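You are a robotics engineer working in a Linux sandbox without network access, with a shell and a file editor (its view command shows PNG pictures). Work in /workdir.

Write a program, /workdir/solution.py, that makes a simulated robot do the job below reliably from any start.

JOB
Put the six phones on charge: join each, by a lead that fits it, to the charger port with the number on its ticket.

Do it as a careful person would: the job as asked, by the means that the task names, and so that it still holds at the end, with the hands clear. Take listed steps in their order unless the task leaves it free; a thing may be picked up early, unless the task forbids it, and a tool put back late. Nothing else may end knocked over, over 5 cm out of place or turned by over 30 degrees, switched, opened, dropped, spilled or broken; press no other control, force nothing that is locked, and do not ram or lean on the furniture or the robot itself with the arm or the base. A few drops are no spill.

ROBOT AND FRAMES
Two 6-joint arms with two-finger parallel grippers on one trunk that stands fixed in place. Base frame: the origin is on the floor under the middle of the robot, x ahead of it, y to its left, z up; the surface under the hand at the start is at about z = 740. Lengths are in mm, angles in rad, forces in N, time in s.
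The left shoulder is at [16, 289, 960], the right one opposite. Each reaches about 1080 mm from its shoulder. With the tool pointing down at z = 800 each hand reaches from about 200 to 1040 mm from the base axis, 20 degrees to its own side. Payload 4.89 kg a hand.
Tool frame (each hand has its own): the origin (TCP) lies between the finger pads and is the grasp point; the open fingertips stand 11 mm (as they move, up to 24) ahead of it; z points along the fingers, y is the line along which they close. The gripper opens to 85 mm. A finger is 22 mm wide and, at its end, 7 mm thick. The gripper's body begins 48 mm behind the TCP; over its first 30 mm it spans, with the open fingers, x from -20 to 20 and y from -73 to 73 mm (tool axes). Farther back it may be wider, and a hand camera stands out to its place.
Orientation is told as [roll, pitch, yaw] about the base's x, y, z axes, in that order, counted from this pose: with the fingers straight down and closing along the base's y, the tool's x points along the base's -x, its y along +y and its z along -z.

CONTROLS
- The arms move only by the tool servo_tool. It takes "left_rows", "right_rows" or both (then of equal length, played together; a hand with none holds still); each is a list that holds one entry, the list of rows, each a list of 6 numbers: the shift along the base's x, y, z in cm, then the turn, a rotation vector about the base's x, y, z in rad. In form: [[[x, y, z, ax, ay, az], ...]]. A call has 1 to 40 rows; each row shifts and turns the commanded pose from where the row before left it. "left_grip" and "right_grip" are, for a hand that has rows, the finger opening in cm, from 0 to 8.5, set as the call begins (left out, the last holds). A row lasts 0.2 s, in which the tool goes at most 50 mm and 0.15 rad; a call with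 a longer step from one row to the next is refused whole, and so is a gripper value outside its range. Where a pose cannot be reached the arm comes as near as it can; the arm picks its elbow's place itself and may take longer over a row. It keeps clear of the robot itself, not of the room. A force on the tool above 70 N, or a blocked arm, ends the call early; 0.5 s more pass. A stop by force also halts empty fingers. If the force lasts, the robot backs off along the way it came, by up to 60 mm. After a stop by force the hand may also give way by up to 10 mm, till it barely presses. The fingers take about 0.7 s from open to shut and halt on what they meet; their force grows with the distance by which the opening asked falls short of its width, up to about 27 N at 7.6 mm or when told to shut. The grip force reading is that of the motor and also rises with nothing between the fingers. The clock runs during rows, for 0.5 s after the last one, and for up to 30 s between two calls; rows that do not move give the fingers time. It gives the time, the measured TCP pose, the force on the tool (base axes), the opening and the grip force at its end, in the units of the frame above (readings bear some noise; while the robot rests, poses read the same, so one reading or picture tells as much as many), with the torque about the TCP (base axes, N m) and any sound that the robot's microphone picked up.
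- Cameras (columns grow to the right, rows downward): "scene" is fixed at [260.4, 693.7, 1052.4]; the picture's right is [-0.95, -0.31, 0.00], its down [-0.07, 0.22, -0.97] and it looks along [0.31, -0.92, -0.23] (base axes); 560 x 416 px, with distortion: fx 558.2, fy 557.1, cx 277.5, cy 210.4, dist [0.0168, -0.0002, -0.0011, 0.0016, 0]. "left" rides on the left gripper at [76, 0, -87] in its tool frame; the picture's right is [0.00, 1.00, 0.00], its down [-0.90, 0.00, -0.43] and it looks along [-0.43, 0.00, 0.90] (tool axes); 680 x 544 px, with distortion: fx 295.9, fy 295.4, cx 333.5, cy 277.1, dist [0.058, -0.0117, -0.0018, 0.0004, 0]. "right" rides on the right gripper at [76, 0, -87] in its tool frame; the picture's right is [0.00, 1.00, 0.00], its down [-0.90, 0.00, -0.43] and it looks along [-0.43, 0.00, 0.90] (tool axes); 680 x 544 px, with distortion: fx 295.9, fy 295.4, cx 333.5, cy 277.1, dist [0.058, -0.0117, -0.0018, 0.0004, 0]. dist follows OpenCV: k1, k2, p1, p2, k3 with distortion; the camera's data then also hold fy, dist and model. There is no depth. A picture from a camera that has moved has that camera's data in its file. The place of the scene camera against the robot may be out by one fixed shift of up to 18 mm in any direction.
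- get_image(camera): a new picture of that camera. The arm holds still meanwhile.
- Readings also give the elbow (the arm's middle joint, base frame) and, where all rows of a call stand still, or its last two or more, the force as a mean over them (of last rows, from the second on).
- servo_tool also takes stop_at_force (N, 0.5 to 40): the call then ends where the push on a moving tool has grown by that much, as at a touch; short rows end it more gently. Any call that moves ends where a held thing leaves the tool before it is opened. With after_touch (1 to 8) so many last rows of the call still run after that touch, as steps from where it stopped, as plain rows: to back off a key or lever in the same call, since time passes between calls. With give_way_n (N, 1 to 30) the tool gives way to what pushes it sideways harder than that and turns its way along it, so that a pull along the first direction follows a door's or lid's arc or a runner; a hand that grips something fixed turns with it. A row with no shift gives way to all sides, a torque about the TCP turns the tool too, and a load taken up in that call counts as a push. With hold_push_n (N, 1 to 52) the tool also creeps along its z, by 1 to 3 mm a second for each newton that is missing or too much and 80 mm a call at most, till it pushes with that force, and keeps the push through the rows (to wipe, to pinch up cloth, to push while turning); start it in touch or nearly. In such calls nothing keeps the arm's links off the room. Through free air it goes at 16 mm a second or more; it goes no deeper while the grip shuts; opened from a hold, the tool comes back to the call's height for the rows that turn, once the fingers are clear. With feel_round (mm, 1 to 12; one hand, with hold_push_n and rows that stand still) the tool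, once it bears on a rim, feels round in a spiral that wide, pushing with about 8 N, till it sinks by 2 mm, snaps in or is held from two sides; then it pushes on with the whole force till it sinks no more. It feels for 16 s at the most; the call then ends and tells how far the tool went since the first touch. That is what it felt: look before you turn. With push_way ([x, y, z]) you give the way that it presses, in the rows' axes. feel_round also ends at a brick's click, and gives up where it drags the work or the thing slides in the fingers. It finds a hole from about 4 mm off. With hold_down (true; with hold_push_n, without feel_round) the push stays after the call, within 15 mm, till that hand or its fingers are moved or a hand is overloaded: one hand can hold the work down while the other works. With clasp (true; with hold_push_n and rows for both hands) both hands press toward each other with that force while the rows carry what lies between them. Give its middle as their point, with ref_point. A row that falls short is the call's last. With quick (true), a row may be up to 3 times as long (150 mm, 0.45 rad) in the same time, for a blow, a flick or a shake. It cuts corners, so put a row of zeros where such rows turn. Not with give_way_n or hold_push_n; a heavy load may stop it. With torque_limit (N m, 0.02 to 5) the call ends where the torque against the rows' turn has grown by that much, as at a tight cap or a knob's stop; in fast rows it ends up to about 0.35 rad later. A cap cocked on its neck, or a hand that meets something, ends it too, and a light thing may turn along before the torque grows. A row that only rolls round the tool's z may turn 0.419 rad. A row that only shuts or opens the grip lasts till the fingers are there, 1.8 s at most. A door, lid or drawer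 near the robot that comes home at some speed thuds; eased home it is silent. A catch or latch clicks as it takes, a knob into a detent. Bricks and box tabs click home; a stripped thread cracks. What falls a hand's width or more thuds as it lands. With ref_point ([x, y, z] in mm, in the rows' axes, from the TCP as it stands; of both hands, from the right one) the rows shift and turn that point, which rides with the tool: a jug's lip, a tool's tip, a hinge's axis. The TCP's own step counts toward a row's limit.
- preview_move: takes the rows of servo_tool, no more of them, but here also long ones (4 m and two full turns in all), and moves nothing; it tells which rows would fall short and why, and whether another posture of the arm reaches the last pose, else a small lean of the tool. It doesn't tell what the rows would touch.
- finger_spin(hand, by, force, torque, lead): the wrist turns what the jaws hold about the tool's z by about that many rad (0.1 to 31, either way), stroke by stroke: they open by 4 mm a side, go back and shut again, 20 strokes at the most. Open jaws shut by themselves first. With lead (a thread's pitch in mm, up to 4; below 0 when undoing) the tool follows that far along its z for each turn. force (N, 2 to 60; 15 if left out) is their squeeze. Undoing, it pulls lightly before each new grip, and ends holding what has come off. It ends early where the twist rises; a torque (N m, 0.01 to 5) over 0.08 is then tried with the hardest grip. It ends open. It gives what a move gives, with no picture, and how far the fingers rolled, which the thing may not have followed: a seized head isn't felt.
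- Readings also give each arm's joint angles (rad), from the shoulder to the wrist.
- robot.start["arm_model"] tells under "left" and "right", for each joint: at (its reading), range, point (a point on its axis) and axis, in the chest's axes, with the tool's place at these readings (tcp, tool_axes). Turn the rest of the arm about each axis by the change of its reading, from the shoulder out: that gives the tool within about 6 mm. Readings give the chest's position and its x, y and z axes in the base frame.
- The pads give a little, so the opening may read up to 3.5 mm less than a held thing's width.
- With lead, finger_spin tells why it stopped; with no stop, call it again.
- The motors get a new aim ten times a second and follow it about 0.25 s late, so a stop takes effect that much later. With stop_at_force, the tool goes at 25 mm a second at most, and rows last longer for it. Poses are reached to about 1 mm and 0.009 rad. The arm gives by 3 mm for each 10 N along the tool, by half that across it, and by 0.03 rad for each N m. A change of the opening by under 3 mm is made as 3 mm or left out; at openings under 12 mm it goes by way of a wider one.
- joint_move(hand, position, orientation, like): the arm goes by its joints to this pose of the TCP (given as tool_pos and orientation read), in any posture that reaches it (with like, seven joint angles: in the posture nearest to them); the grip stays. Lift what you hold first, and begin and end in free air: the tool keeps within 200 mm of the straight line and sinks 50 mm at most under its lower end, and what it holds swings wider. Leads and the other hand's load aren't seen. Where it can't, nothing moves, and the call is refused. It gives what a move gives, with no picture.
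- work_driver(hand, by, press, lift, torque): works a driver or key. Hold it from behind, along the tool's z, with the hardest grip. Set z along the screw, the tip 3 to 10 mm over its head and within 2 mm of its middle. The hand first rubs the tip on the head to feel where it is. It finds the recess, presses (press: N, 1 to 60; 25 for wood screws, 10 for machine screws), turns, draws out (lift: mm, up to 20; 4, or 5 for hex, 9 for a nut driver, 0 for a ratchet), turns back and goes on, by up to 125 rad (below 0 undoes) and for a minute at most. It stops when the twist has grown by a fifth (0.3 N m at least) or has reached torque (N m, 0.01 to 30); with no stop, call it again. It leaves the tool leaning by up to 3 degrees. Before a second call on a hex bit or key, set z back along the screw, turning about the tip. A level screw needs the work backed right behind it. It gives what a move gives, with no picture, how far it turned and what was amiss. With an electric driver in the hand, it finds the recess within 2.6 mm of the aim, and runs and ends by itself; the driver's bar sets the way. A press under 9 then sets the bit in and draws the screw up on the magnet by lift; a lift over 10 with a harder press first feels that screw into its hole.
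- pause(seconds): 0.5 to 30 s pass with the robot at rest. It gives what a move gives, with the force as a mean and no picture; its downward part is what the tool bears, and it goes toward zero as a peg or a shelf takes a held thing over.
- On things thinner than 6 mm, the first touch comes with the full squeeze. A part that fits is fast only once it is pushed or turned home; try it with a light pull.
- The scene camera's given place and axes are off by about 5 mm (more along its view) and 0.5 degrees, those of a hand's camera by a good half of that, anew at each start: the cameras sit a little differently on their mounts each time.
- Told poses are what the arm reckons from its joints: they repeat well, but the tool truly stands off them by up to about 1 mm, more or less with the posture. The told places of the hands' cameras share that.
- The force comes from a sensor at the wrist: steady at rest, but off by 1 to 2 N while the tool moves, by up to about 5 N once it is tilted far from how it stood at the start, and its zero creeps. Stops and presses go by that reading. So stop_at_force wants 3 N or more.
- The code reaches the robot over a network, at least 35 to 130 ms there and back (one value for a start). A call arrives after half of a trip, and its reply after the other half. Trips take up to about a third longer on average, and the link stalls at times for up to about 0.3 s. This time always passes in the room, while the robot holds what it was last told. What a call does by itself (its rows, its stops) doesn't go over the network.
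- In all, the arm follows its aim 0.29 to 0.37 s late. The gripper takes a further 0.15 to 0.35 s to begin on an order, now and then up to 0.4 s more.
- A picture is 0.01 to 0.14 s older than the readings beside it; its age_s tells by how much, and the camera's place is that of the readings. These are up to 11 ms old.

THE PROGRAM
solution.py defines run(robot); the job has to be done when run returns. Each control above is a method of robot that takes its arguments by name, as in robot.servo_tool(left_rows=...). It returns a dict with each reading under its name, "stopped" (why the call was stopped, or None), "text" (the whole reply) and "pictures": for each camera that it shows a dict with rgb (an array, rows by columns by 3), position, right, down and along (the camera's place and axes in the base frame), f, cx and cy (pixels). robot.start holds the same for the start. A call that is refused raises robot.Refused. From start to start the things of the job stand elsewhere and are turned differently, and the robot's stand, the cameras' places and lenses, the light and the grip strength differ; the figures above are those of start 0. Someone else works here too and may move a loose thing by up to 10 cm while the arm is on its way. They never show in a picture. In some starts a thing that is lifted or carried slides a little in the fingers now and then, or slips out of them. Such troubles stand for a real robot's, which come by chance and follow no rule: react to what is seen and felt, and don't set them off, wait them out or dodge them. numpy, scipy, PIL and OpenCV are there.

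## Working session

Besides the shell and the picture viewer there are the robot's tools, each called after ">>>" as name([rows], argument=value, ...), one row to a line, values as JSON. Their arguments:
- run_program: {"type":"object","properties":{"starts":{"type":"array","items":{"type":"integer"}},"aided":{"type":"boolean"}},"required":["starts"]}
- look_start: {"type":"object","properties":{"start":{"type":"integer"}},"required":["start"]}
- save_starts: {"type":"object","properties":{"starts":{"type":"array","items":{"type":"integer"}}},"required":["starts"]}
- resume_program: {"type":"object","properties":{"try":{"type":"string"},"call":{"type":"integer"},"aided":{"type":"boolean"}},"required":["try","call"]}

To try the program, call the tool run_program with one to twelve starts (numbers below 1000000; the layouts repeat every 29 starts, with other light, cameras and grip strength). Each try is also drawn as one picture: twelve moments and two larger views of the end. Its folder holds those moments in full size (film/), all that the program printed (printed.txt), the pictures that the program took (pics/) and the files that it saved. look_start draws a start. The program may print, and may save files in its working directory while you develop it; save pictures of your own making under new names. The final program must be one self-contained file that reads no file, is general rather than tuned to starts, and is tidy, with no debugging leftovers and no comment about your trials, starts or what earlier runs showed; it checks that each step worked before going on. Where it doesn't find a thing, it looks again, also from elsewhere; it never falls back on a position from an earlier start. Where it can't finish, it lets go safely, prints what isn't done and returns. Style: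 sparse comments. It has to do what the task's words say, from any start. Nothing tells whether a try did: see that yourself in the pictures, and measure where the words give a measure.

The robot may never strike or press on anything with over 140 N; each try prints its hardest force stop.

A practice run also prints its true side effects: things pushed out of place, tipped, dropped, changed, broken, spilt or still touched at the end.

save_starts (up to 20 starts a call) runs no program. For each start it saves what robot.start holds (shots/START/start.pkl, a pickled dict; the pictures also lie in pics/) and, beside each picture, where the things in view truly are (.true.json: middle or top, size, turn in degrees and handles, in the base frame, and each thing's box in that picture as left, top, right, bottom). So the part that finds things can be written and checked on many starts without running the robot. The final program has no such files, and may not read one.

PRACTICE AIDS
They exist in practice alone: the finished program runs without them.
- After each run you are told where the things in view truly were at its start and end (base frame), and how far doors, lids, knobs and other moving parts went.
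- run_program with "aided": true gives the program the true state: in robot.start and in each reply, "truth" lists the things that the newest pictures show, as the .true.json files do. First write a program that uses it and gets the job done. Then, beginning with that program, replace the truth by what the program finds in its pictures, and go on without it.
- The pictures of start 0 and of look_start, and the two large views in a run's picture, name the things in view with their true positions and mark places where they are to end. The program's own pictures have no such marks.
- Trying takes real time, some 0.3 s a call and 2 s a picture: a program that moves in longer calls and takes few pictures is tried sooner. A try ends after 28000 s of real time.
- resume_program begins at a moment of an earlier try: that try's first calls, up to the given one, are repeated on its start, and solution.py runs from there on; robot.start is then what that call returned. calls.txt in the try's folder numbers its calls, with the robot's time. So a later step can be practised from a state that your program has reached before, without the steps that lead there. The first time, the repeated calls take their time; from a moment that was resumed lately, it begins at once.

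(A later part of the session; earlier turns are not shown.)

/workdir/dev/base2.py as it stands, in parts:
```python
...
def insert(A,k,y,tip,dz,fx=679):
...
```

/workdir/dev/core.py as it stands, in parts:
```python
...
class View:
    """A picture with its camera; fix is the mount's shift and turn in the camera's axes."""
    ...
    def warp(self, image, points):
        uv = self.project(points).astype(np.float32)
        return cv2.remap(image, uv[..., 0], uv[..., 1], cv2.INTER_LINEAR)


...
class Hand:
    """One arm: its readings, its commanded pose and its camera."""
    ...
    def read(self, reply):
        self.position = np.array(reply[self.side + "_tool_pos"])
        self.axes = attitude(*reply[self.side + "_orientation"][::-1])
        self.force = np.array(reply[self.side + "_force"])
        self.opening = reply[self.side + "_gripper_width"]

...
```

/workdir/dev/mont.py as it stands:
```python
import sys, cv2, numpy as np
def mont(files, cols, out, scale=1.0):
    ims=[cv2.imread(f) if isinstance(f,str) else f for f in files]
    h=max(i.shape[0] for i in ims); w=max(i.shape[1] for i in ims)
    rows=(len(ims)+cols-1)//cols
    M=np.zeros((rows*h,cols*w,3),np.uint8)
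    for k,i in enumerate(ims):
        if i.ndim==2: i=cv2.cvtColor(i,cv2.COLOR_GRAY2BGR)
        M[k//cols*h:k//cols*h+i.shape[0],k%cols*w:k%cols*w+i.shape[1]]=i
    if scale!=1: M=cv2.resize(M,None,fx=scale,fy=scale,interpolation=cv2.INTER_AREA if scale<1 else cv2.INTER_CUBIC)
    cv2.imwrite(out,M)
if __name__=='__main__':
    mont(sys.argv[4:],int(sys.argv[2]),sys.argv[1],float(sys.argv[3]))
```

>>> run_program(starts=[0,1,2,3,5,6,7,8,9,10,11,13], aided=true)

```text
start 0: the program ran to its end; ended at 50 s after 58 calls; force stops 0; side effects: none; picture: runs/015_start0/film.png
truly, at the start (base frame, mm): white charging lead middle [518.0, 188.0, 742.0]; wide plug middle [620.0, 176.0, 744.0], turned -82.0 degrees; small flat plug middle [612.0, 228.0, 744.0], turned -82.0 degrees; black charging lead middle [567.0, 97.0, 742.0]; wide plug middle [666.0, 68.0, 744.0], turned -92.0 degrees; round pin plug middle [670.0, 120.0, 744.0], turned -92.0 degrees; white charging lead middle [506.0, -86.0, 742.0]; wide plug middle [605.0, -63.0, 744.0], turned -62.0 degrees; small flat plug middle [582.0, -14.0, 744.0], turned -61.0 degrees; white charging lead middle [481.0, -106.0, 744.0]; wide plug middle [590.0, -120.0, 745.0], turned -107.0 degrees; small flat plug middle [556.0, -162.0, 744.0], turned -106.0 degrees; black charging lead middle [530.0, -173.0, 744.0]; wide plug middle [628.0, -191.0, 744.0], turned -112.0 degrees; round pin plug middle [611.0, -240.0, 744.0], turned -112.0 degrees; white charging lead middle [541.0, -376.0, 742.0]
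truly, at the end (base frame, mm): white charging lead middle [518.0, 188.0, 742.0]; wide plug middle [620.0, 176.0, 744.0], turned -82.0 degrees; small flat plug middle [612.0, 228.0, 744.0], turned -82.0 degrees; black charging lead middle [567.0, 97.0, 742.0]; wide plug middle [666.0, 68.0, 744.0], turned -92.0 degrees; round pin plug middle [670.0, 120.0, 744.0], turned -92.0 degrees; white charging lead middle [506.0, -86.0, 742.0]; wide plug middle [605.0, -63.0, 744.0], turned -62.0 degrees; small flat plug middle [582.0, -14.0, 744.0], turned -61.0 degrees; white charging lead middle [481.0, -106.0, 744.0]; wide plug middle [590.0, -120.0, 745.0], turned -107.0 degrees; small flat plug middle [556.0, -162.0, 744.0], turned -106.0 degrees; black charging lead middle [530.0, -173.0, 744.0]; wide plug middle [628.0, -191.0, 744.0], turned -112.0 degrees; round pin plug middle [611.0, -240.0, 744.0], turned -112.0 degrees; white charging lead middle [541.0, -376.0, 742.0]
t0 1798376811.5775616
681.9076284600517 -119.0
t1 1798376929.3475008 117.76993989944458

start 1: the program ran to its end; ended at 52 s after 58 calls; force stops 0; side effects: none; picture: runs/015_start1/film.png
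truly, at the start (base frame, mm): white charging lead middle [613.0, 202.0, 742.0]; wide plug middle [713.0, 229.0, 744.0], turned -60.0 degrees; small flat plug middle [686.0, 274.0, 744.0], turned -60.0 degrees; black charging lead middle [545.0, 80.0, 742.0]; wide plug middle [642.0, 44.0, 744.0], turned -96.0 degrees; round pin plug middle [650.0, 95.0, 744.0], turned -96.0 degrees; white charging lead middle [575.0, -73.0, 742.0]; wide plug middle [677.0, -68.0, 744.0], turned -72.0 degrees; small flat plug middle [660.0, -19.0, 744.0], turned -72.0 degrees; white charging lead middle [644.0, -100.0, 744.0]; wide plug middle [745.0, -67.0, 744.0], turned -107.0 degrees; small flat plug middle [729.0, -116.0, 744.0], turned -107.0 degrees; black charging lead middle [621.0, -322.0, 742.0]; wide plug middle [702.0, -259.0, 744.0], turned -67.0 degrees; round pin plug middle [724.0, -306.0, 744.0], turned -67.0 degrees; white charging lead middle [515.0, -362.0, 743.0]
truly, at the end (base frame, mm): white charging lead middle [613.0, 202.0, 742.0]; wide plug middle [713.0, 229.0, 744.0], turned -60.0 degrees; small flat plug middle [686.0, 274.0, 744.0], turned -60.0 degrees; black charging lead middle [545.0, 80.0, 742.0]; wide plug middle [642.0, 44.0, 744.0], turned -96.0 degrees; round pin plug middle [650.0, 95.0, 744.0], turned -96.0 degrees; white charging lead middle [575.0, -73.0, 742.0]; wide plug middle [677.0, -68.0, 744.0], turned -72.0 degrees; small flat plug middle [660.0, -19.0, 744.0], turned -72.0 degrees; white charging lead middle [644.0, -100.0, 744.0]; wide plug middle [745.0, -67.0, 744.0], turned -107.0 degrees; small flat plug middle [729.0, -116.0, 744.0], turned -107.0 degrees; black charging lead middle [621.0, -322.0, 742.0]; wide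 plug middle [702.0, -259.0, 744.0], turned -67.0 degrees; round pin plug middle [724.0, -306.0, 744.0], turned -67.0 degrees; white charging lead middle [515.0, -362.0, 743.0]
t0 1798376811.652947
781.9729638877737 -70.0
t1 1798376938.962218 127.30927205085754

start 2: the program ran to its end; ended at 53 s after 58 calls; force stops 0; side effects: none; picture: runs/015_start2/film.png
truly, at the start (base frame, mm): white charging lead middle [542.0, 241.0, 742.0]; wide plug middle [610.0, 164.0, 744.0], turned -124.0 degrees; small flat plug middle [638.0, 208.0, 744.0], turned -124.0 degrees; black charging lead middle [668.0, 53.0, 742.0]; wide plug middle [771.0, 42.0, 744.0], turned -82.0 degrees; round pin plug middle [765.0, 94.0, 744.0], turned -82.0 degrees; white charging lead middle [603.0, -109.0, 742.0]; wide plug middle [706.0, -104.0, 744.0], turned -72.0 degrees; small flat plug middle [689.0, -54.0, 744.0], turned -72.0 degrees; white charging lead middle [572.0, -193.0, 742.0]; wide plug middle [671.0, -164.0, 744.0], turned -89.0 degrees; small flat plug middle [670.0, -216.0, 744.0], turned -89.0 degrees; black charging lead middle [647.0, -245.0, 742.0]; wide plug middle [750.0, -221.0, 744.0], turned -119.0 degrees; round pin plug middle [727.0, -267.0, 744.0], turned -119.0 degrees; white charging lead middle [620.0, -465.0, 742.0]
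truly, at the end (base frame, mm): white charging lead middle [542.0, 241.0, 742.0]; wide plug middle [610.0, 164.0, 744.0], turned -124.0 degrees; small flat plug middle [638.0, 208.0, 744.0], turned -124.0 degrees; black charging lead middle [668.0, 53.0, 742.0]; wide plug middle [771.0, 42.0, 744.0], turned -82.0 degrees; round pin plug middle [765.0, 94.0, 744.0], turned -82.0 degrees; white charging lead middle [603.0, -109.0, 742.0]; wide plug middle [706.0, -104.0, 744.0], turned -72.0 degrees; small flat plug middle [689.0, -54.0, 744.0], turned -72.0 degrees; white charging lead middle [572.0, -193.0, 742.0]; wide plug middle [671.0, -164.0, 744.0], turned -89.0 degrees; small flat plug middle [670.0, -216.0, 744.0], turned -89.0 degrees; black charging lead middle [647.0, -245.0, 742.0]; wide plug middle [750.0, -221.0, 744.0], turned -119.0 degrees; round pin plug middle [727.0, -267.0, 744.0], turned -119.0 degrees; white charging lead middle [620.0, -465.0, 742.0]
t0 1798376844.2418587
784.2950547065311 -120.0
t1 1798376968.8778005 124.63594245910645

start 3: the program ran to its end; ended at 53 s after 58 calls; force stops 0; side effects: none; picture: runs/015_start3/film.png
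truly, at the start (base frame, mm): white charging lead middle [693.0, 150.0, 742.0]; wide plug middle [793.0, 125.0, 744.0], turned -90.0 degrees; small flat plug middle [791.0, 177.0, 744.0], turned -89.0 degrees; black charging lead middle [688.0, 3.0, 742.0]; wide plug middle [780.0, -42.0, 744.0], turned -101.0 degrees; round pin plug middle [793.0, 9.0, 744.0], turned -101.0 degrees; white charging lead middle [619.0, -107.0, 742.0]; wide plug middle [721.0, -97.0, 744.0], turned -70.0 degrees; small flat plug middle [702.0, -48.0, 744.0], turned -70.0 degrees; white charging lead middle [703.0, -168.0, 742.0]; wide plug middle [802.0, -143.0, 744.0], turned -91.0 degrees; small flat plug middle [800.0, -195.0, 744.0], turned -91.0 degrees; black charging lead middle [607.0, -316.0, 742.0]; wide plug middle [686.0, -250.0, 744.0], turned -65.0 degrees; round pin plug middle [710.0, -296.0, 744.0], turned -65.0 degrees; white charging lead middle [724.0, -359.0, 742.0]
truly, at the end (base frame, mm): white charging lead middle [693.0, 150.0, 742.0]; wide plug middle [793.0, 125.0, 744.0], turned -90.0 degrees; small flat plug middle [791.0, 177.0, 744.0], turned -89.0 degrees; black charging lead middle [688.0, 3.0, 742.0]; wide plug middle [780.0, -42.0, 744.0], turned -101.0 degrees; round pin plug middle [793.0, 9.0, 744.0], turned -101.0 degrees; white charging lead middle [619.0, -107.0, 742.0]; wide plug middle [721.0, -97.0, 744.0], turned -70.0 degrees; small flat plug middle [702.0, -48.0, 744.0], turned -70.0 degrees; white charging lead middle [703.0, -168.0, 742.0]; wide plug middle [802.0, -143.0, 744.0], turned -91.0 degrees; small flat plug middle [800.0, -195.0, 744.0], turned -91.0 degrees; black charging lead middle [607.0, -316.0, 742.0]; wide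 plug middle [686.0, -250.0, 744.0], turned -65.0 degrees; round pin plug middle [710.0, -296.0, 744.0], turned -65.0 degrees; white charging lead middle [724.0, -359.0, 742.0]
t0 1798376813.6882188
831.7529689699694 -118.0
t1 1798376935.6818745 121.99365639686584

start 5: the program ran to its end; ended at 50 s after 58 calls; force stops 0; side effects: none; picture: runs/015_start5/film.png
truly, at the start (base frame, mm): white charging lead middle [404.0, 198.0, 742.0]; wide plug middle [506.0, 185.0, 744.0], turned -83.0 degrees; small flat plug middle [498.0, 236.0, 744.0], turned -83.0 degrees; black charging lead middle [496.0, 169.0, 743.0]; wide plug middle [582.0, 113.0, 744.0], turned -108.0 degrees; round pin plug middle [601.0, 162.0, 744.0], turned -108.0 degrees; white charging lead middle [483.0, 53.0, 742.0]; wide plug middle [555.0, -21.0, 744.0], turned -121.0 degrees; small flat plug middle [581.0, 24.0, 744.0], turned -121.0 degrees; white charging lead middle [553.0, -140.0, 742.0]; wide plug middle [650.0, -105.0, 744.0], turned -85.0 degrees; small flat plug middle [653.0, -157.0, 744.0], turned -85.0 degrees; black charging lead middle [425.0, -171.0, 743.0]; wide plug middle [522.0, -137.0, 745.0], turned -86.0 degrees; round pin plug middle [528.0, -191.0, 744.0], turned -86.0 degrees; white charging lead middle [506.0, -335.0, 742.0]
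truly, at the end (base frame, mm): white charging lead middle [404.0, 198.0, 742.0]; wide plug middle [506.0, 185.0, 744.0], turned -83.0 degrees; small flat plug middle [498.0, 236.0, 744.0], turned -83.0 degrees; black charging lead middle [496.0, 169.0, 743.0]; wide plug middle [582.0, 113.0, 744.0], turned -108.0 degrees; round pin plug middle [601.0, 162.0, 744.0], turned -108.0 degrees; white charging lead middle [483.0, 53.0, 742.0]; wide plug middle [555.0, -21.0, 744.0], turned -121.0 degrees; small flat plug middle [581.0, 24.0, 744.0], turned -121.0 degrees; white charging lead middle [553.0, -140.0, 742.0]; wide plug middle [650.0, -105.0, 744.0], turned -85.0 degrees; small flat plug middle [653.0, -157.0, 744.0], turned -85.0 degrees; black charging lead middle [425.0, -171.0, 743.0]; wide plug middle [522.0, -137.0, 745.0], turned -86.0 degrees; round pin plug middle [528.0, -191.0, 744.0], turned -86.0 degrees; white charging lead middle [506.0, -335.0, 742.0]
t0 1798376883.21899
681.8944960754745 -69.0
t1 1798376997.5145738 114.29558420181274

start 6: the program ran to its end; ended at 57 s after 58 calls; force stops 0; side effects: none; picture: runs/015_start6/film.png
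truly, at the start (base frame, mm): white charging lead middle [725.0, 306.0, 742.0]; wide plug middle [809.0, 246.0, 744.0], turned -111.0 degrees; small flat plug middle [827.0, 295.0, 744.0], turned -111.0 degrees; black charging lead middle [717.0, 61.0, 743.0]; wide plug middle [820.0, 66.0, 744.0], turned -74.0 degrees; round pin plug middle [807.0, 116.0, 744.0], turned -73.0 degrees; white charging lead middle [698.0, -4.0, 743.0]; wide plug middle [799.0, -23.0, 744.0], turned -87.0 degrees; small flat plug middle [794.0, 29.0, 745.0], turned -86.0 degrees; white charging lead middle [693.0, -110.0, 742.0]; wide plug middle [785.0, -64.0, 744.0], turned -78.0 degrees; small flat plug middle [794.0, -115.0, 744.0], turned -78.0 degrees; black charging lead middle [658.0, -298.0, 742.0]; wide plug middle [740.0, -237.0, 744.0], turned -68.0 degrees; round pin plug middle [762.0, -284.0, 744.0], turned -68.0 degrees; white charging lead middle [621.0, -395.0, 742.0]
truly, at the end (base frame, mm): white charging lead middle [725.0, 306.0, 742.0]; wide plug middle [809.0, 246.0, 744.0], turned -111.0 degrees; small flat plug middle [827.0, 295.0, 744.0], turned -111.0 degrees; black charging lead middle [717.0, 61.0, 743.0]; wide plug middle [820.0, 66.0, 744.0], turned -74.0 degrees; round pin plug middle [807.0, 116.0, 744.0], turned -73.0 degrees; white charging lead middle [698.0, -4.0, 743.0]; wide plug middle [799.0, -23.0, 744.0], turned -87.0 degrees; small flat plug middle [794.0, 29.0, 745.0], turned -86.0 degrees; white charging lead middle [693.0, -110.0, 742.0]; wide plug middle [785.0, -64.0, 744.0], turned -78.0 degrees; small flat plug middle [794.0, -115.0, 744.0], turned -78.0 degrees; black charging lead middle [658.0, -298.0, 742.0]; wide plug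 middle [740.0, -237.0, 744.0], turned -68.0 degrees; round pin plug middle [762.0, -284.0, 744.0], turned -68.0 degrees; white charging lead middle [621.0, -395.0, 742.0]
t0 1798376879.7662911
834.2932791961649 -70.0
t1 1798376997.1293483 117.3630576133728

start 7: the program ran to its end; ended at 57 s after 58 calls; force stops 0; side effects: none; picture: runs/015_start7/film.png
truly, at the start (base frame, mm): white charging lead middle [496.0, 308.0, 742.0]; wide plug middle [581.0, 250.0, 744.0], turned -110.0 degrees; small flat plug middle [597.0, 300.0, 744.0], turned -110.0 degrees; black charging lead middle [571.0, 113.0, 742.0]; wide plug middle [667.0, 149.0, 744.0], turned -55.0 degrees; round pin plug middle [639.0, 193.0, 744.0], turned -55.0 degrees; white charging lead middle [496.0, -23.0, 742.0]; wide plug middle [593.0, -57.0, 744.0], turned -95.0 degrees; small flat plug middle [596.0, -5.0, 744.0], turned -95.0 degrees; white charging lead middle [515.0, -143.0, 742.0]; wide plug middle [611.0, -108.0, 744.0], turned -85.0 degrees; small flat plug middle [614.0, -160.0, 744.0], turned -85.0 degrees; black charging lead middle [567.0, -261.0, 742.0]; wide plug middle [667.0, -240.0, 744.0], turned -93.0 degrees; round pin plug middle [667.0, -292.0, 744.0], turned -93.0 degrees; white charging lead middle [551.0, -350.0, 742.0]
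truly, at the end (base frame, mm): white charging lead middle [496.0, 308.0, 742.0]; wide plug middle [581.0, 250.0, 744.0], turned -110.0 degrees; small flat plug middle [597.0, 300.0, 744.0], turned -110.0 degrees; black charging lead middle [571.0, 113.0, 742.0]; wide plug middle [667.0, 149.0, 744.0], turned -55.0 degrees; round pin plug middle [639.0, 193.0, 744.0], turned -55.0 degrees; white charging lead middle [496.0, -23.0, 742.0]; wide plug middle [593.0, -57.0, 744.0], turned -95.0 degrees; small flat plug middle [596.0, -5.0, 744.0], turned -95.0 degrees; white charging lead middle [515.0, -143.0, 742.0]; wide plug middle [611.0, -108.0, 744.0], turned -85.0 degrees; small flat plug middle [614.0, -160.0, 744.0], turned -85.0 degrees; black charging lead middle [567.0, -261.0, 742.0]; wide plug middle [667.0, -240.0, 744.0], turned -93.0 degrees; round pin plug middle [667.0, -292.0, 744.0], turned -93.0 degrees; white charging lead middle [551.0, -350.0, 742.0]
t0 1798376846.048065
679.5801047453732 -72.0
t1 1798376975.9051094 129.8570454120636

start 8: the program ran to its end; ended at 53 s after 58 calls; force stops 0; side effects: none; picture: runs/015_start8/film.png
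truly, at the start (base frame, mm): white charging lead middle [515.0, 226.0, 742.0]; wide plug middle [614.0, 196.0, 744.0], turned -93.0 degrees; small flat plug middle [615.0, 248.0, 744.0], turned -93.0 degrees; black charging lead middle [581.0, 142.0, 742.0]; wide plug middle [678.0, 107.0, 744.0], turned -95.0 degrees; round pin plug middle [685.0, 158.0, 744.0], turned -95.0 degrees; white charging lead middle [592.0, -12.0, 743.0]; wide plug middle [695.0, -6.0, 745.0], turned -72.0 degrees; small flat plug middle [678.0, 43.0, 744.0], turned -72.0 degrees; white charging lead middle [603.0, -89.0, 744.0]; wide plug middle [705.0, -88.0, 744.0], turned -105.0 degrees; small flat plug middle [691.0, -138.0, 744.0], turned -105.0 degrees; black charging lead middle [600.0, -198.0, 742.0]; wide plug middle [701.0, -182.0, 744.0], turned -96.0 degrees; round pin plug middle [698.0, -234.0, 744.0], turned -96.0 degrees; white charging lead middle [578.0, -389.0, 742.0]
truly, at the end (base frame, mm): white charging lead middle [515.0, 226.0, 742.0]; wide plug middle [614.0, 196.0, 744.0], turned -93.0 degrees; small flat plug middle [615.0, 248.0, 744.0], turned -93.0 degrees; black charging lead middle [581.0, 142.0, 742.0]; wide plug middle [678.0, 107.0, 744.0], turned -95.0 degrees; round pin plug middle [685.0, 158.0, 744.0], turned -95.0 degrees; white charging lead middle [592.0, -12.0, 743.0]; wide plug middle [695.0, -6.0, 745.0], turned -72.0 degrees; small flat plug middle [678.0, 43.0, 744.0], turned -72.0 degrees; white charging lead middle [603.0, -89.0, 744.0]; wide plug middle [705.0, -88.0, 744.0], turned -105.0 degrees; small flat plug middle [691.0, -138.0, 744.0], turned -105.0 degrees; black charging lead middle [600.0, -198.0, 742.0]; wide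 plug middle [701.0, -182.0, 744.0], turned -96.0 degrees; round pin plug middle [698.0, -234.0, 744.0], turned -96.0 degrees; white charging lead middle [578.0, -389.0, 742.0]
t0 1798376841.9242404
782.0114366853688 -70.0
t1 1798376965.690202 123.76596260070801

start 9: the program ran to its end; ended at 50 s after 58 calls; force stops 0; side effects: none; picture: runs/015_start9/film.png
truly, at the start (base frame, mm): white charging lead middle [431.0, 287.0, 742.0]; wide plug middle [501.0, 212.0, 744.0], turned -122.0 degrees; small flat plug middle [528.0, 256.0, 744.0], turned -122.0 degrees; black charging lead middle [547.0, 165.0, 742.0]; wide plug middle [633.0, 133.0, 744.0], turned -113.0 degrees; round pin plug middle [656.0, 180.0, 744.0], turned -113.0 degrees; white charging lead middle [486.0, -47.0, 742.0]; wide plug middle [589.0, -45.0, 744.0], turned -74.0 degrees; small flat plug middle [574.0, 5.0, 744.0], turned -74.0 degrees; white charging lead middle [475.0, -158.0, 743.0]; wide plug middle [574.0, -114.0, 744.0], turned -79.0 degrees; small flat plug middle [566.0, -151.0, 745.0], turned -69.0 degrees; black charging lead middle [472.0, -187.0, 743.0]; wide plug middle [573.0, -220.0, 744.0], turned -120.0 degrees; round pin plug middle [539.0, -260.0, 744.0], turned -121.0 degrees; white charging lead middle [485.0, -393.0, 742.0]
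truly, at the end (base frame, mm): white charging lead middle [431.0, 287.0, 742.0]; wide plug middle [501.0, 212.0, 744.0], turned -122.0 degrees; small flat plug middle [528.0, 256.0, 744.0], turned -122.0 degrees; black charging lead middle [547.0, 165.0, 742.0]; wide plug middle [633.0, 133.0, 744.0], turned -113.0 degrees; round pin plug middle [656.0, 180.0, 744.0], turned -113.0 degrees; white charging lead middle [486.0, -47.0, 742.0]; wide plug middle [589.0, -45.0, 744.0], turned -74.0 degrees; small flat plug middle [574.0, 5.0, 744.0], turned -74.0 degrees; white charging lead middle [475.0, -158.0, 743.0]; wide plug middle [574.0, -114.0, 744.0], turned -79.0 degrees; small flat plug middle [566.0, -151.0, 745.0], turned -69.0 degrees; black charging lead middle [472.0, -187.0, 743.0]; wide plug middle [573.0, -220.0, 744.0], turned -120.0 degrees; round pin plug middle [539.0, -260.0, 744.0], turned -121.0 degrees; white charging lead middle [485.0, -393.0, 742.0]
t0 1798376880.8036263
679.5638920545152 -69.0
t1 1798376992.920854 112.11722874641418

start 10: the program ran to its end; ended at 50 s after 58 calls; force stops 0; side effects: none; picture: runs/015_start10/film.png
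truly, at the start (base frame, mm): white charging lead middle [475.0, 251.0, 742.0]; wide plug middle [571.0, 214.0, 744.0], turned -97.0 degrees; small flat plug middle [576.0, 265.0, 744.0], turned -97.0 degrees; black charging lead middle [540.0, 64.0, 742.0]; wide plug middle [643.0, 62.0, 744.0], turned -76.0 degrees; round pin plug middle [634.0, 113.0, 744.0], turned -76.0 degrees; white charging lead middle [540.0, -43.0, 747.0]; wide plug middle [643.0, -38.0, 745.0], turned -70.0 degrees; small flat plug middle [625.0, 11.0, 744.0], turned -70.0 degrees; white charging lead middle [470.0, -56.0, 742.0]; wide plug middle [571.0, -70.0, 744.0], turned -113.0 degrees; small flat plug middle [550.0, -118.0, 744.0], turned -112.0 degrees; black charging lead middle [556.0, -152.0, 742.0]; wide plug middle [646.0, -100.0, 744.0], turned -111.0 degrees; round pin plug middle [630.0, -149.0, 744.0], turned -111.0 degrees; white charging lead middle [444.0, -373.0, 742.0]
truly, at the end (base frame, mm): white charging lead middle [475.0, 251.0, 742.0]; wide plug middle [571.0, 214.0, 744.0], turned -97.0 degrees; small flat plug middle [576.0, 265.0, 744.0], turned -97.0 degrees; black charging lead middle [540.0, 64.0, 742.0]; wide plug middle [643.0, 62.0, 744.0], turned -76.0 degrees; round pin plug middle [634.0, 113.0, 744.0], turned -76.0 degrees; white charging lead middle [540.0, -43.0, 747.0]; wide plug middle [643.0, -38.0, 745.0], turned -70.0 degrees; small flat plug middle [625.0, 11.0, 744.0], turned -70.0 degrees; white charging lead middle [470.0, -56.0, 742.0]; black charging lead middle [556.0, -152.0, 742.0]; wide plug middle [646.0, -100.0, 744.0], turned -111.0 degrees; round pin plug middle [630.0, -149.0, 744.0], turned -111.0 degrees; white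 charging lead middle [444.0, -373.0, 742.0]; pink phone middle [751.0, -218.0, 772.0], turned -90.0 degrees; orange phone middle [733.0, -300.0, 772.0], turned -90.0 degrees
t0 1798376811.9952414
679.5048236183435 -71.0
t1 1798376938.2531788 126.25793790817261

start 11: the program ran to its end; ended at 53 s after 58 calls; force stops 0; side effects: none; picture: runs/015_start11/film.png
truly, at the start (base frame, mm): white charging lead middle [612.0, 200.0, 742.0]; wide plug middle [692.0, 136.0, 744.0], turned -114.0 degrees; small flat plug middle [712.0, 184.0, 744.0], turned -114.0 degrees; black charging lead middle [594.0, 61.0, 742.0]; wide plug middle [690.0, 24.0, 744.0], turned -97.0 degrees; round pin plug middle [699.0, 75.0, 744.0], turned -97.0 degrees; white charging lead middle [517.0, -41.0, 742.0]; wide plug middle [610.0, -84.0, 744.0], turned -100.0 degrees; small flat plug middle [618.0, -33.0, 744.0], turned -100.0 degrees; white charging lead middle [574.0, -132.0, 744.0]; wide plug middle [677.0, -101.0, 744.0], turned -87.0 degrees; small flat plug middle [668.0, -157.0, 744.0], turned -86.0 degrees; black charging lead middle [598.0, -204.0, 744.0]; wide plug middle [696.0, -188.0, 745.0], turned -95.0 degrees; round pin plug middle [699.0, -240.0, 744.0], turned -97.0 degrees; white charging lead middle [539.0, -396.0, 742.0]
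truly, at the end (base frame, mm): white charging lead middle [612.0, 200.0, 742.0]; wide plug middle [692.0, 136.0, 744.0], turned -114.0 degrees; small flat plug middle [712.0, 184.0, 744.0], turned -114.0 degrees; black charging lead middle [594.0, 61.0, 742.0]; wide plug middle [690.0, 24.0, 744.0], turned -97.0 degrees; round pin plug middle [699.0, 75.0, 744.0], turned -97.0 degrees; white charging lead middle [517.0, -41.0, 742.0]; wide plug middle [610.0, -84.0, 744.0], turned -100.0 degrees; small flat plug middle [618.0, -33.0, 744.0], turned -100.0 degrees; white charging lead middle [574.0, -132.0, 744.0]; wide plug middle [677.0, -101.0, 744.0], turned -87.0 degrees; small flat plug middle [668.0, -157.0, 744.0], turned -86.0 degrees; black charging lead middle [598.0, -204.0, 744.0]; wide plug middle [696.0, -188.0, 745.0], turned -95.0 degrees; round pin plug middle [699.0, -240.0, 744.0], turned -97.0 degrees; white charging lead middle [539.0, -396.0, 742.0]
t0 1798376842.768892
729.5967018074182 -120.0
t1 1798376968.3972723 125.62838125228882

start 13: the program ran to its end; ended at 56 s after 58 calls; force stops 0; side effects: none; picture: runs/015_start13/film.png
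truly, at the start (base frame, mm): white charging lead middle [646.0, 264.0, 742.0]; wide plug middle [726.0, 199.0, 744.0], turned -115.0 degrees; small flat plug middle [746.0, 246.0, 744.0], turned -115.0 degrees; black charging lead middle [649.0, 102.0, 742.0]; wide plug middle [749.0, 76.0, 744.0], turned -90.0 degrees; round pin plug middle [751.0, 128.0, 744.0], turned -90.0 degrees; white charging lead middle [594.0, -63.0, 743.0]; wide plug middle [697.0, -58.0, 744.0], turned -73.0 degrees; small flat plug middle [681.0, -9.0, 744.0], turned -73.0 degrees; white charging lead middle [563.0, -131.0, 743.0]; wide plug middle [663.0, -110.0, 745.0], turned -93.0 degrees; small flat plug middle [660.0, -162.0, 744.0], turned -93.0 degrees; black charging lead middle [601.0, -318.0, 742.0]; wide plug middle [681.0, -255.0, 744.0], turned -66.0 degrees; round pin plug middle [705.0, -301.0, 744.0], turned -66.0 degrees; white charging lead middle [560.0, -415.0, 742.0]
truly, at the end (base frame, mm): white charging lead middle [646.0, 264.0, 742.0]; wide plug middle [726.0, 199.0, 744.0], turned -115.0 degrees; small flat plug middle [746.0, 246.0, 744.0], turned -115.0 degrees; black charging lead middle [649.0, 102.0, 742.0]; wide plug middle [749.0, 76.0, 744.0], turned -90.0 degrees; round pin plug middle [751.0, 128.0, 744.0], turned -90.0 degrees; white charging lead middle [594.0, -63.0, 743.0]; wide plug middle [697.0, -58.0, 744.0], turned -73.0 degrees; small flat plug middle [681.0, -9.0, 744.0], turned -73.0 degrees; white charging lead middle [563.0, -131.0, 743.0]; wide plug middle [663.0, -110.0, 745.0], turned -93.0 degrees; small flat plug middle [660.0, -162.0, 744.0], turned -93.0 degrees; black charging lead middle [601.0, -318.0, 742.0];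 wide plug middle [681.0, -255.0, 744.0], turned -66.0 degrees; round pin plug middle [705.0, -301.0, 744.0], turned -66.0 degrees; white charging lead middle [560.0, -415.0, 742.0]
t0 1798376878.3494024
781.8570366404173 -119.0
t1 1798376997.3658996 119.01649785041809
```

```bash
cd /workdir; cat > dev/data.py <<'E'
import sys,pickle,glob,os; sys.path.insert(0,'/workdir/dev')
import numpy as np, cv2
from core import *
from mont import mont
np.set_printoptions(suppress=True,precision=2,linewidth=170)
RUNS={int(f.split('start')[1]):f for f in sorted(glob.glob('/workdir/runs/01[45]_start*'))}
class Fake:
    def __init__(s,start): s.start=start
def load(s):
    start,log=pickle.load(open(RUNS[s]+'/log.pkl','rb'))
    H={c:Hand(Fake(start),c) for c in ('left','right')}; out={}
    for tag,n,k,r in log:
        if n=='servo_tool':
            for h in H.values(): h.read(r)
        if n=='get_image':
            c=k['camera']; v=View(r['pictures'][c],H[c].fix); v.side=c; v.truth=r.get('truth'); v.tool=(H[c].position,H[c].axes); v.told=r['pictures'][c]
            out.setdefault(tag,[]).append(v)
    return out,H,start
def save(ims,cols,scale=1.0,name='m1'):
    mont([np.ascontiguousarray(i[...,::-1]) if i.ndim==3 else i for i in ims],cols,f'/workdir/out/{name}.png',scale)
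E
python3 - <<'E'
import sys; sys.path.insert(0,'/workdir/dev')
from data import *
V,H,st=load(22)
save([v.rgb for t in ('over','near','far','top') for v in V[t]]+[V['front'][i].rgb for i in (1,3,7,10)],3,.85)
for t in V:
  for v in V[t][:4]:
    p,A=v.tool; print(t,v.side,(np.array(v.told['position'])-p)@A,np.array(v.told['along'])@A*100, v.told['age_s'])
E
```

```text
over left [ 77.14   1.1  -86.91] [-43.19   0.2   90.19] 0.039
near left [ 76.62   1.14 -86.82] [-42.93  -0.06  90.31] 0.038
near right [ 75.4   -0.03 -86.45] [-43.06   0.17  90.25] 0.016
far left [ 76.55   1.17 -86.75] [-42.99   0.1   90.29] 0.043
far right [ 75.36  -0.07 -86.6 ] [-43.     0.24  90.27] 0.041
top left [ 76.88   0.95 -86.72] [-43.     0.2   90.29] 0.037
top right [ 75.47  -0.07 -86.2 ] [-43.05   0.23  90.25] 0.035
top right [ 75.63  -0.27 -86.37] [-42.99   0.21  90.28] 0.024
front left [ 76.95   0.79 -87.07] [-42.99   0.13  90.28] 0.015
front left [ 76.76   1.16 -86.82] [-42.92  -0.01  90.33] 0.04
front left [ 76.67   1.16 -87.12] [-42.9   -0.04  90.33] 0.042
front left [ 76.15   1.66 -87.01] [-42.95  -0.04  90.31] 0.035
close left [ 76.6    0.5  -86.84] [-43.02   0.27  90.27] 0.044
close left [ 76.43   0.71 -86.46] [-43.09   0.24  90.23] 0.036
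close left [ 76.98   0.79 -87.18] [-42.96   0.11  90.3 ] 0.035
close left [ 77.07   0.62 -86.89] [-43.01   0.15  90.28] 0.027
```

View /workdir/out/m1.png

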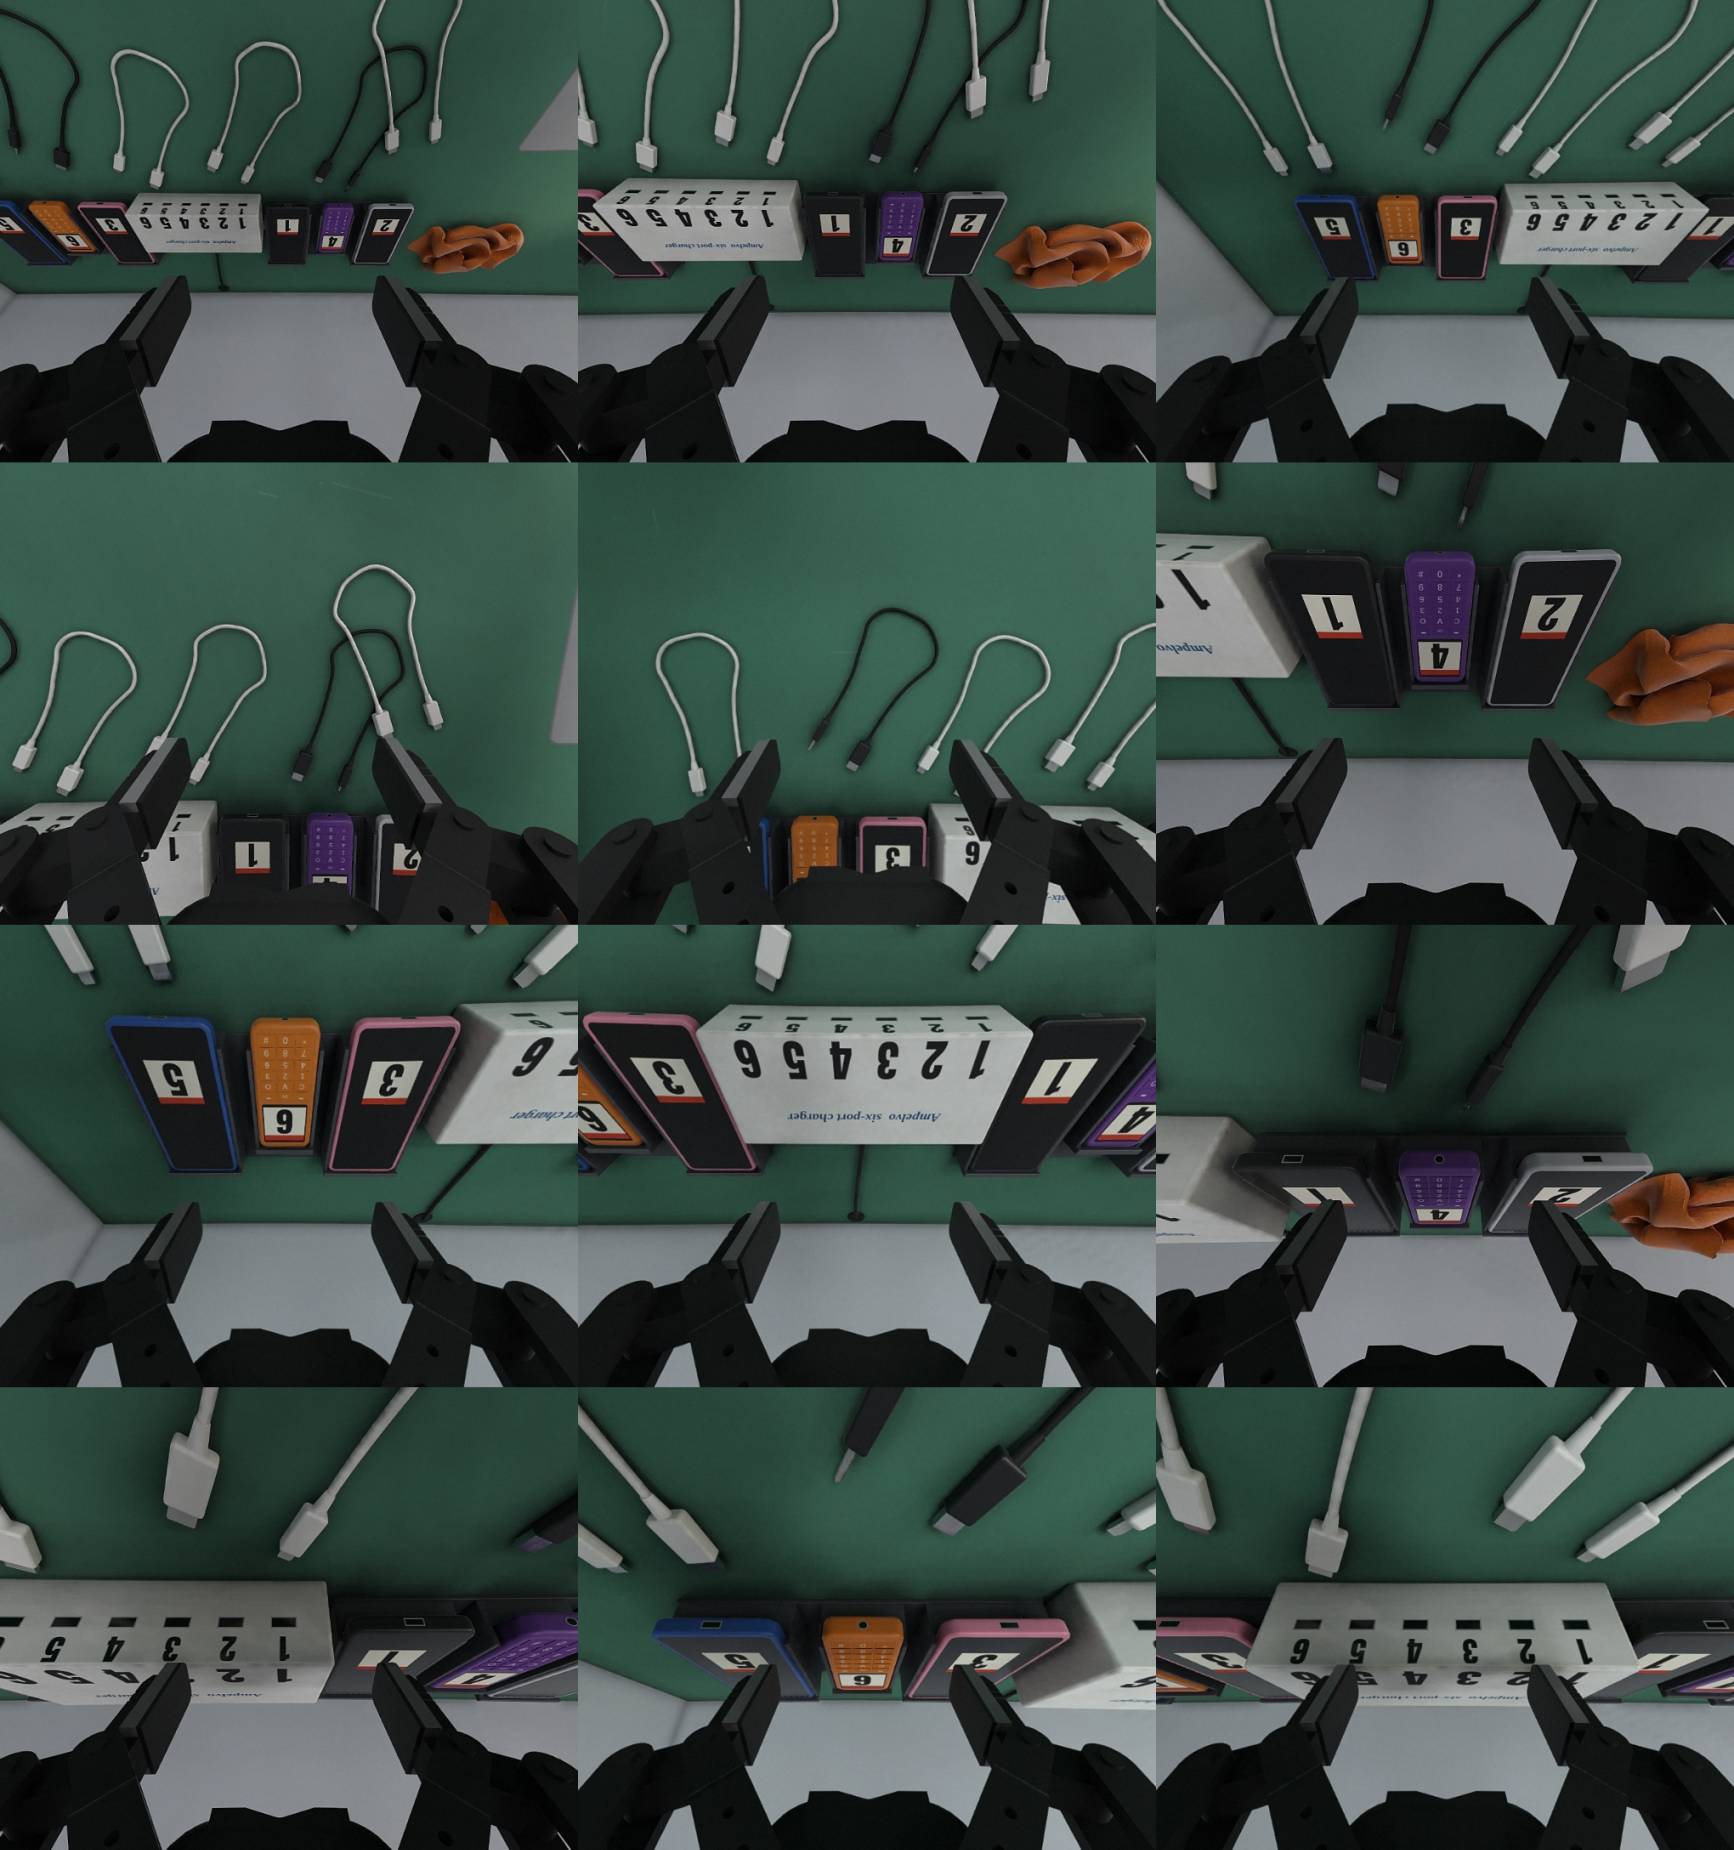

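```bash
cd /workdir; cat >> dev/data.py <<'E'
def layout(s):
    t=open(RUNS[s]+'/printed.txt').read().split('\n')[1].split(); f,y=map(float,t)
    return round((f-679)/50)*50+679, round((y+20)/50)*50-20
E
python3 - <<'E'
import sys; sys.path.insert(0,'/workdir/dev')
from data import *
ims=[]
for s in (22,0,5,13):
    V,H,st=load(s); face,yc=layout(s)
    for i,y in ((0,315.5),(1,230),(2,148),(1,148),(3,75),(4,15),(6,-315.5),(7,-230),(8,-230),(8,-148)):
        v=V['front'][i]
        zz,yy=np.meshgrid(np.arange(780,764,-.125),np.arange(yc+y+10,yc+y-10,-.125),indexing='ij')
        im=v.warp(v.rgb,np.stack([np.full_like(zz,face),yy,zz],-1)); im=(255*(im/255)**.7).astype(np.uint8)
        im[64,::8]=(255,0,0); im[::8,80]=(255,0,0); ims.append(im)
save(ims,10,1.1)
E
```

```text
(no output)
```

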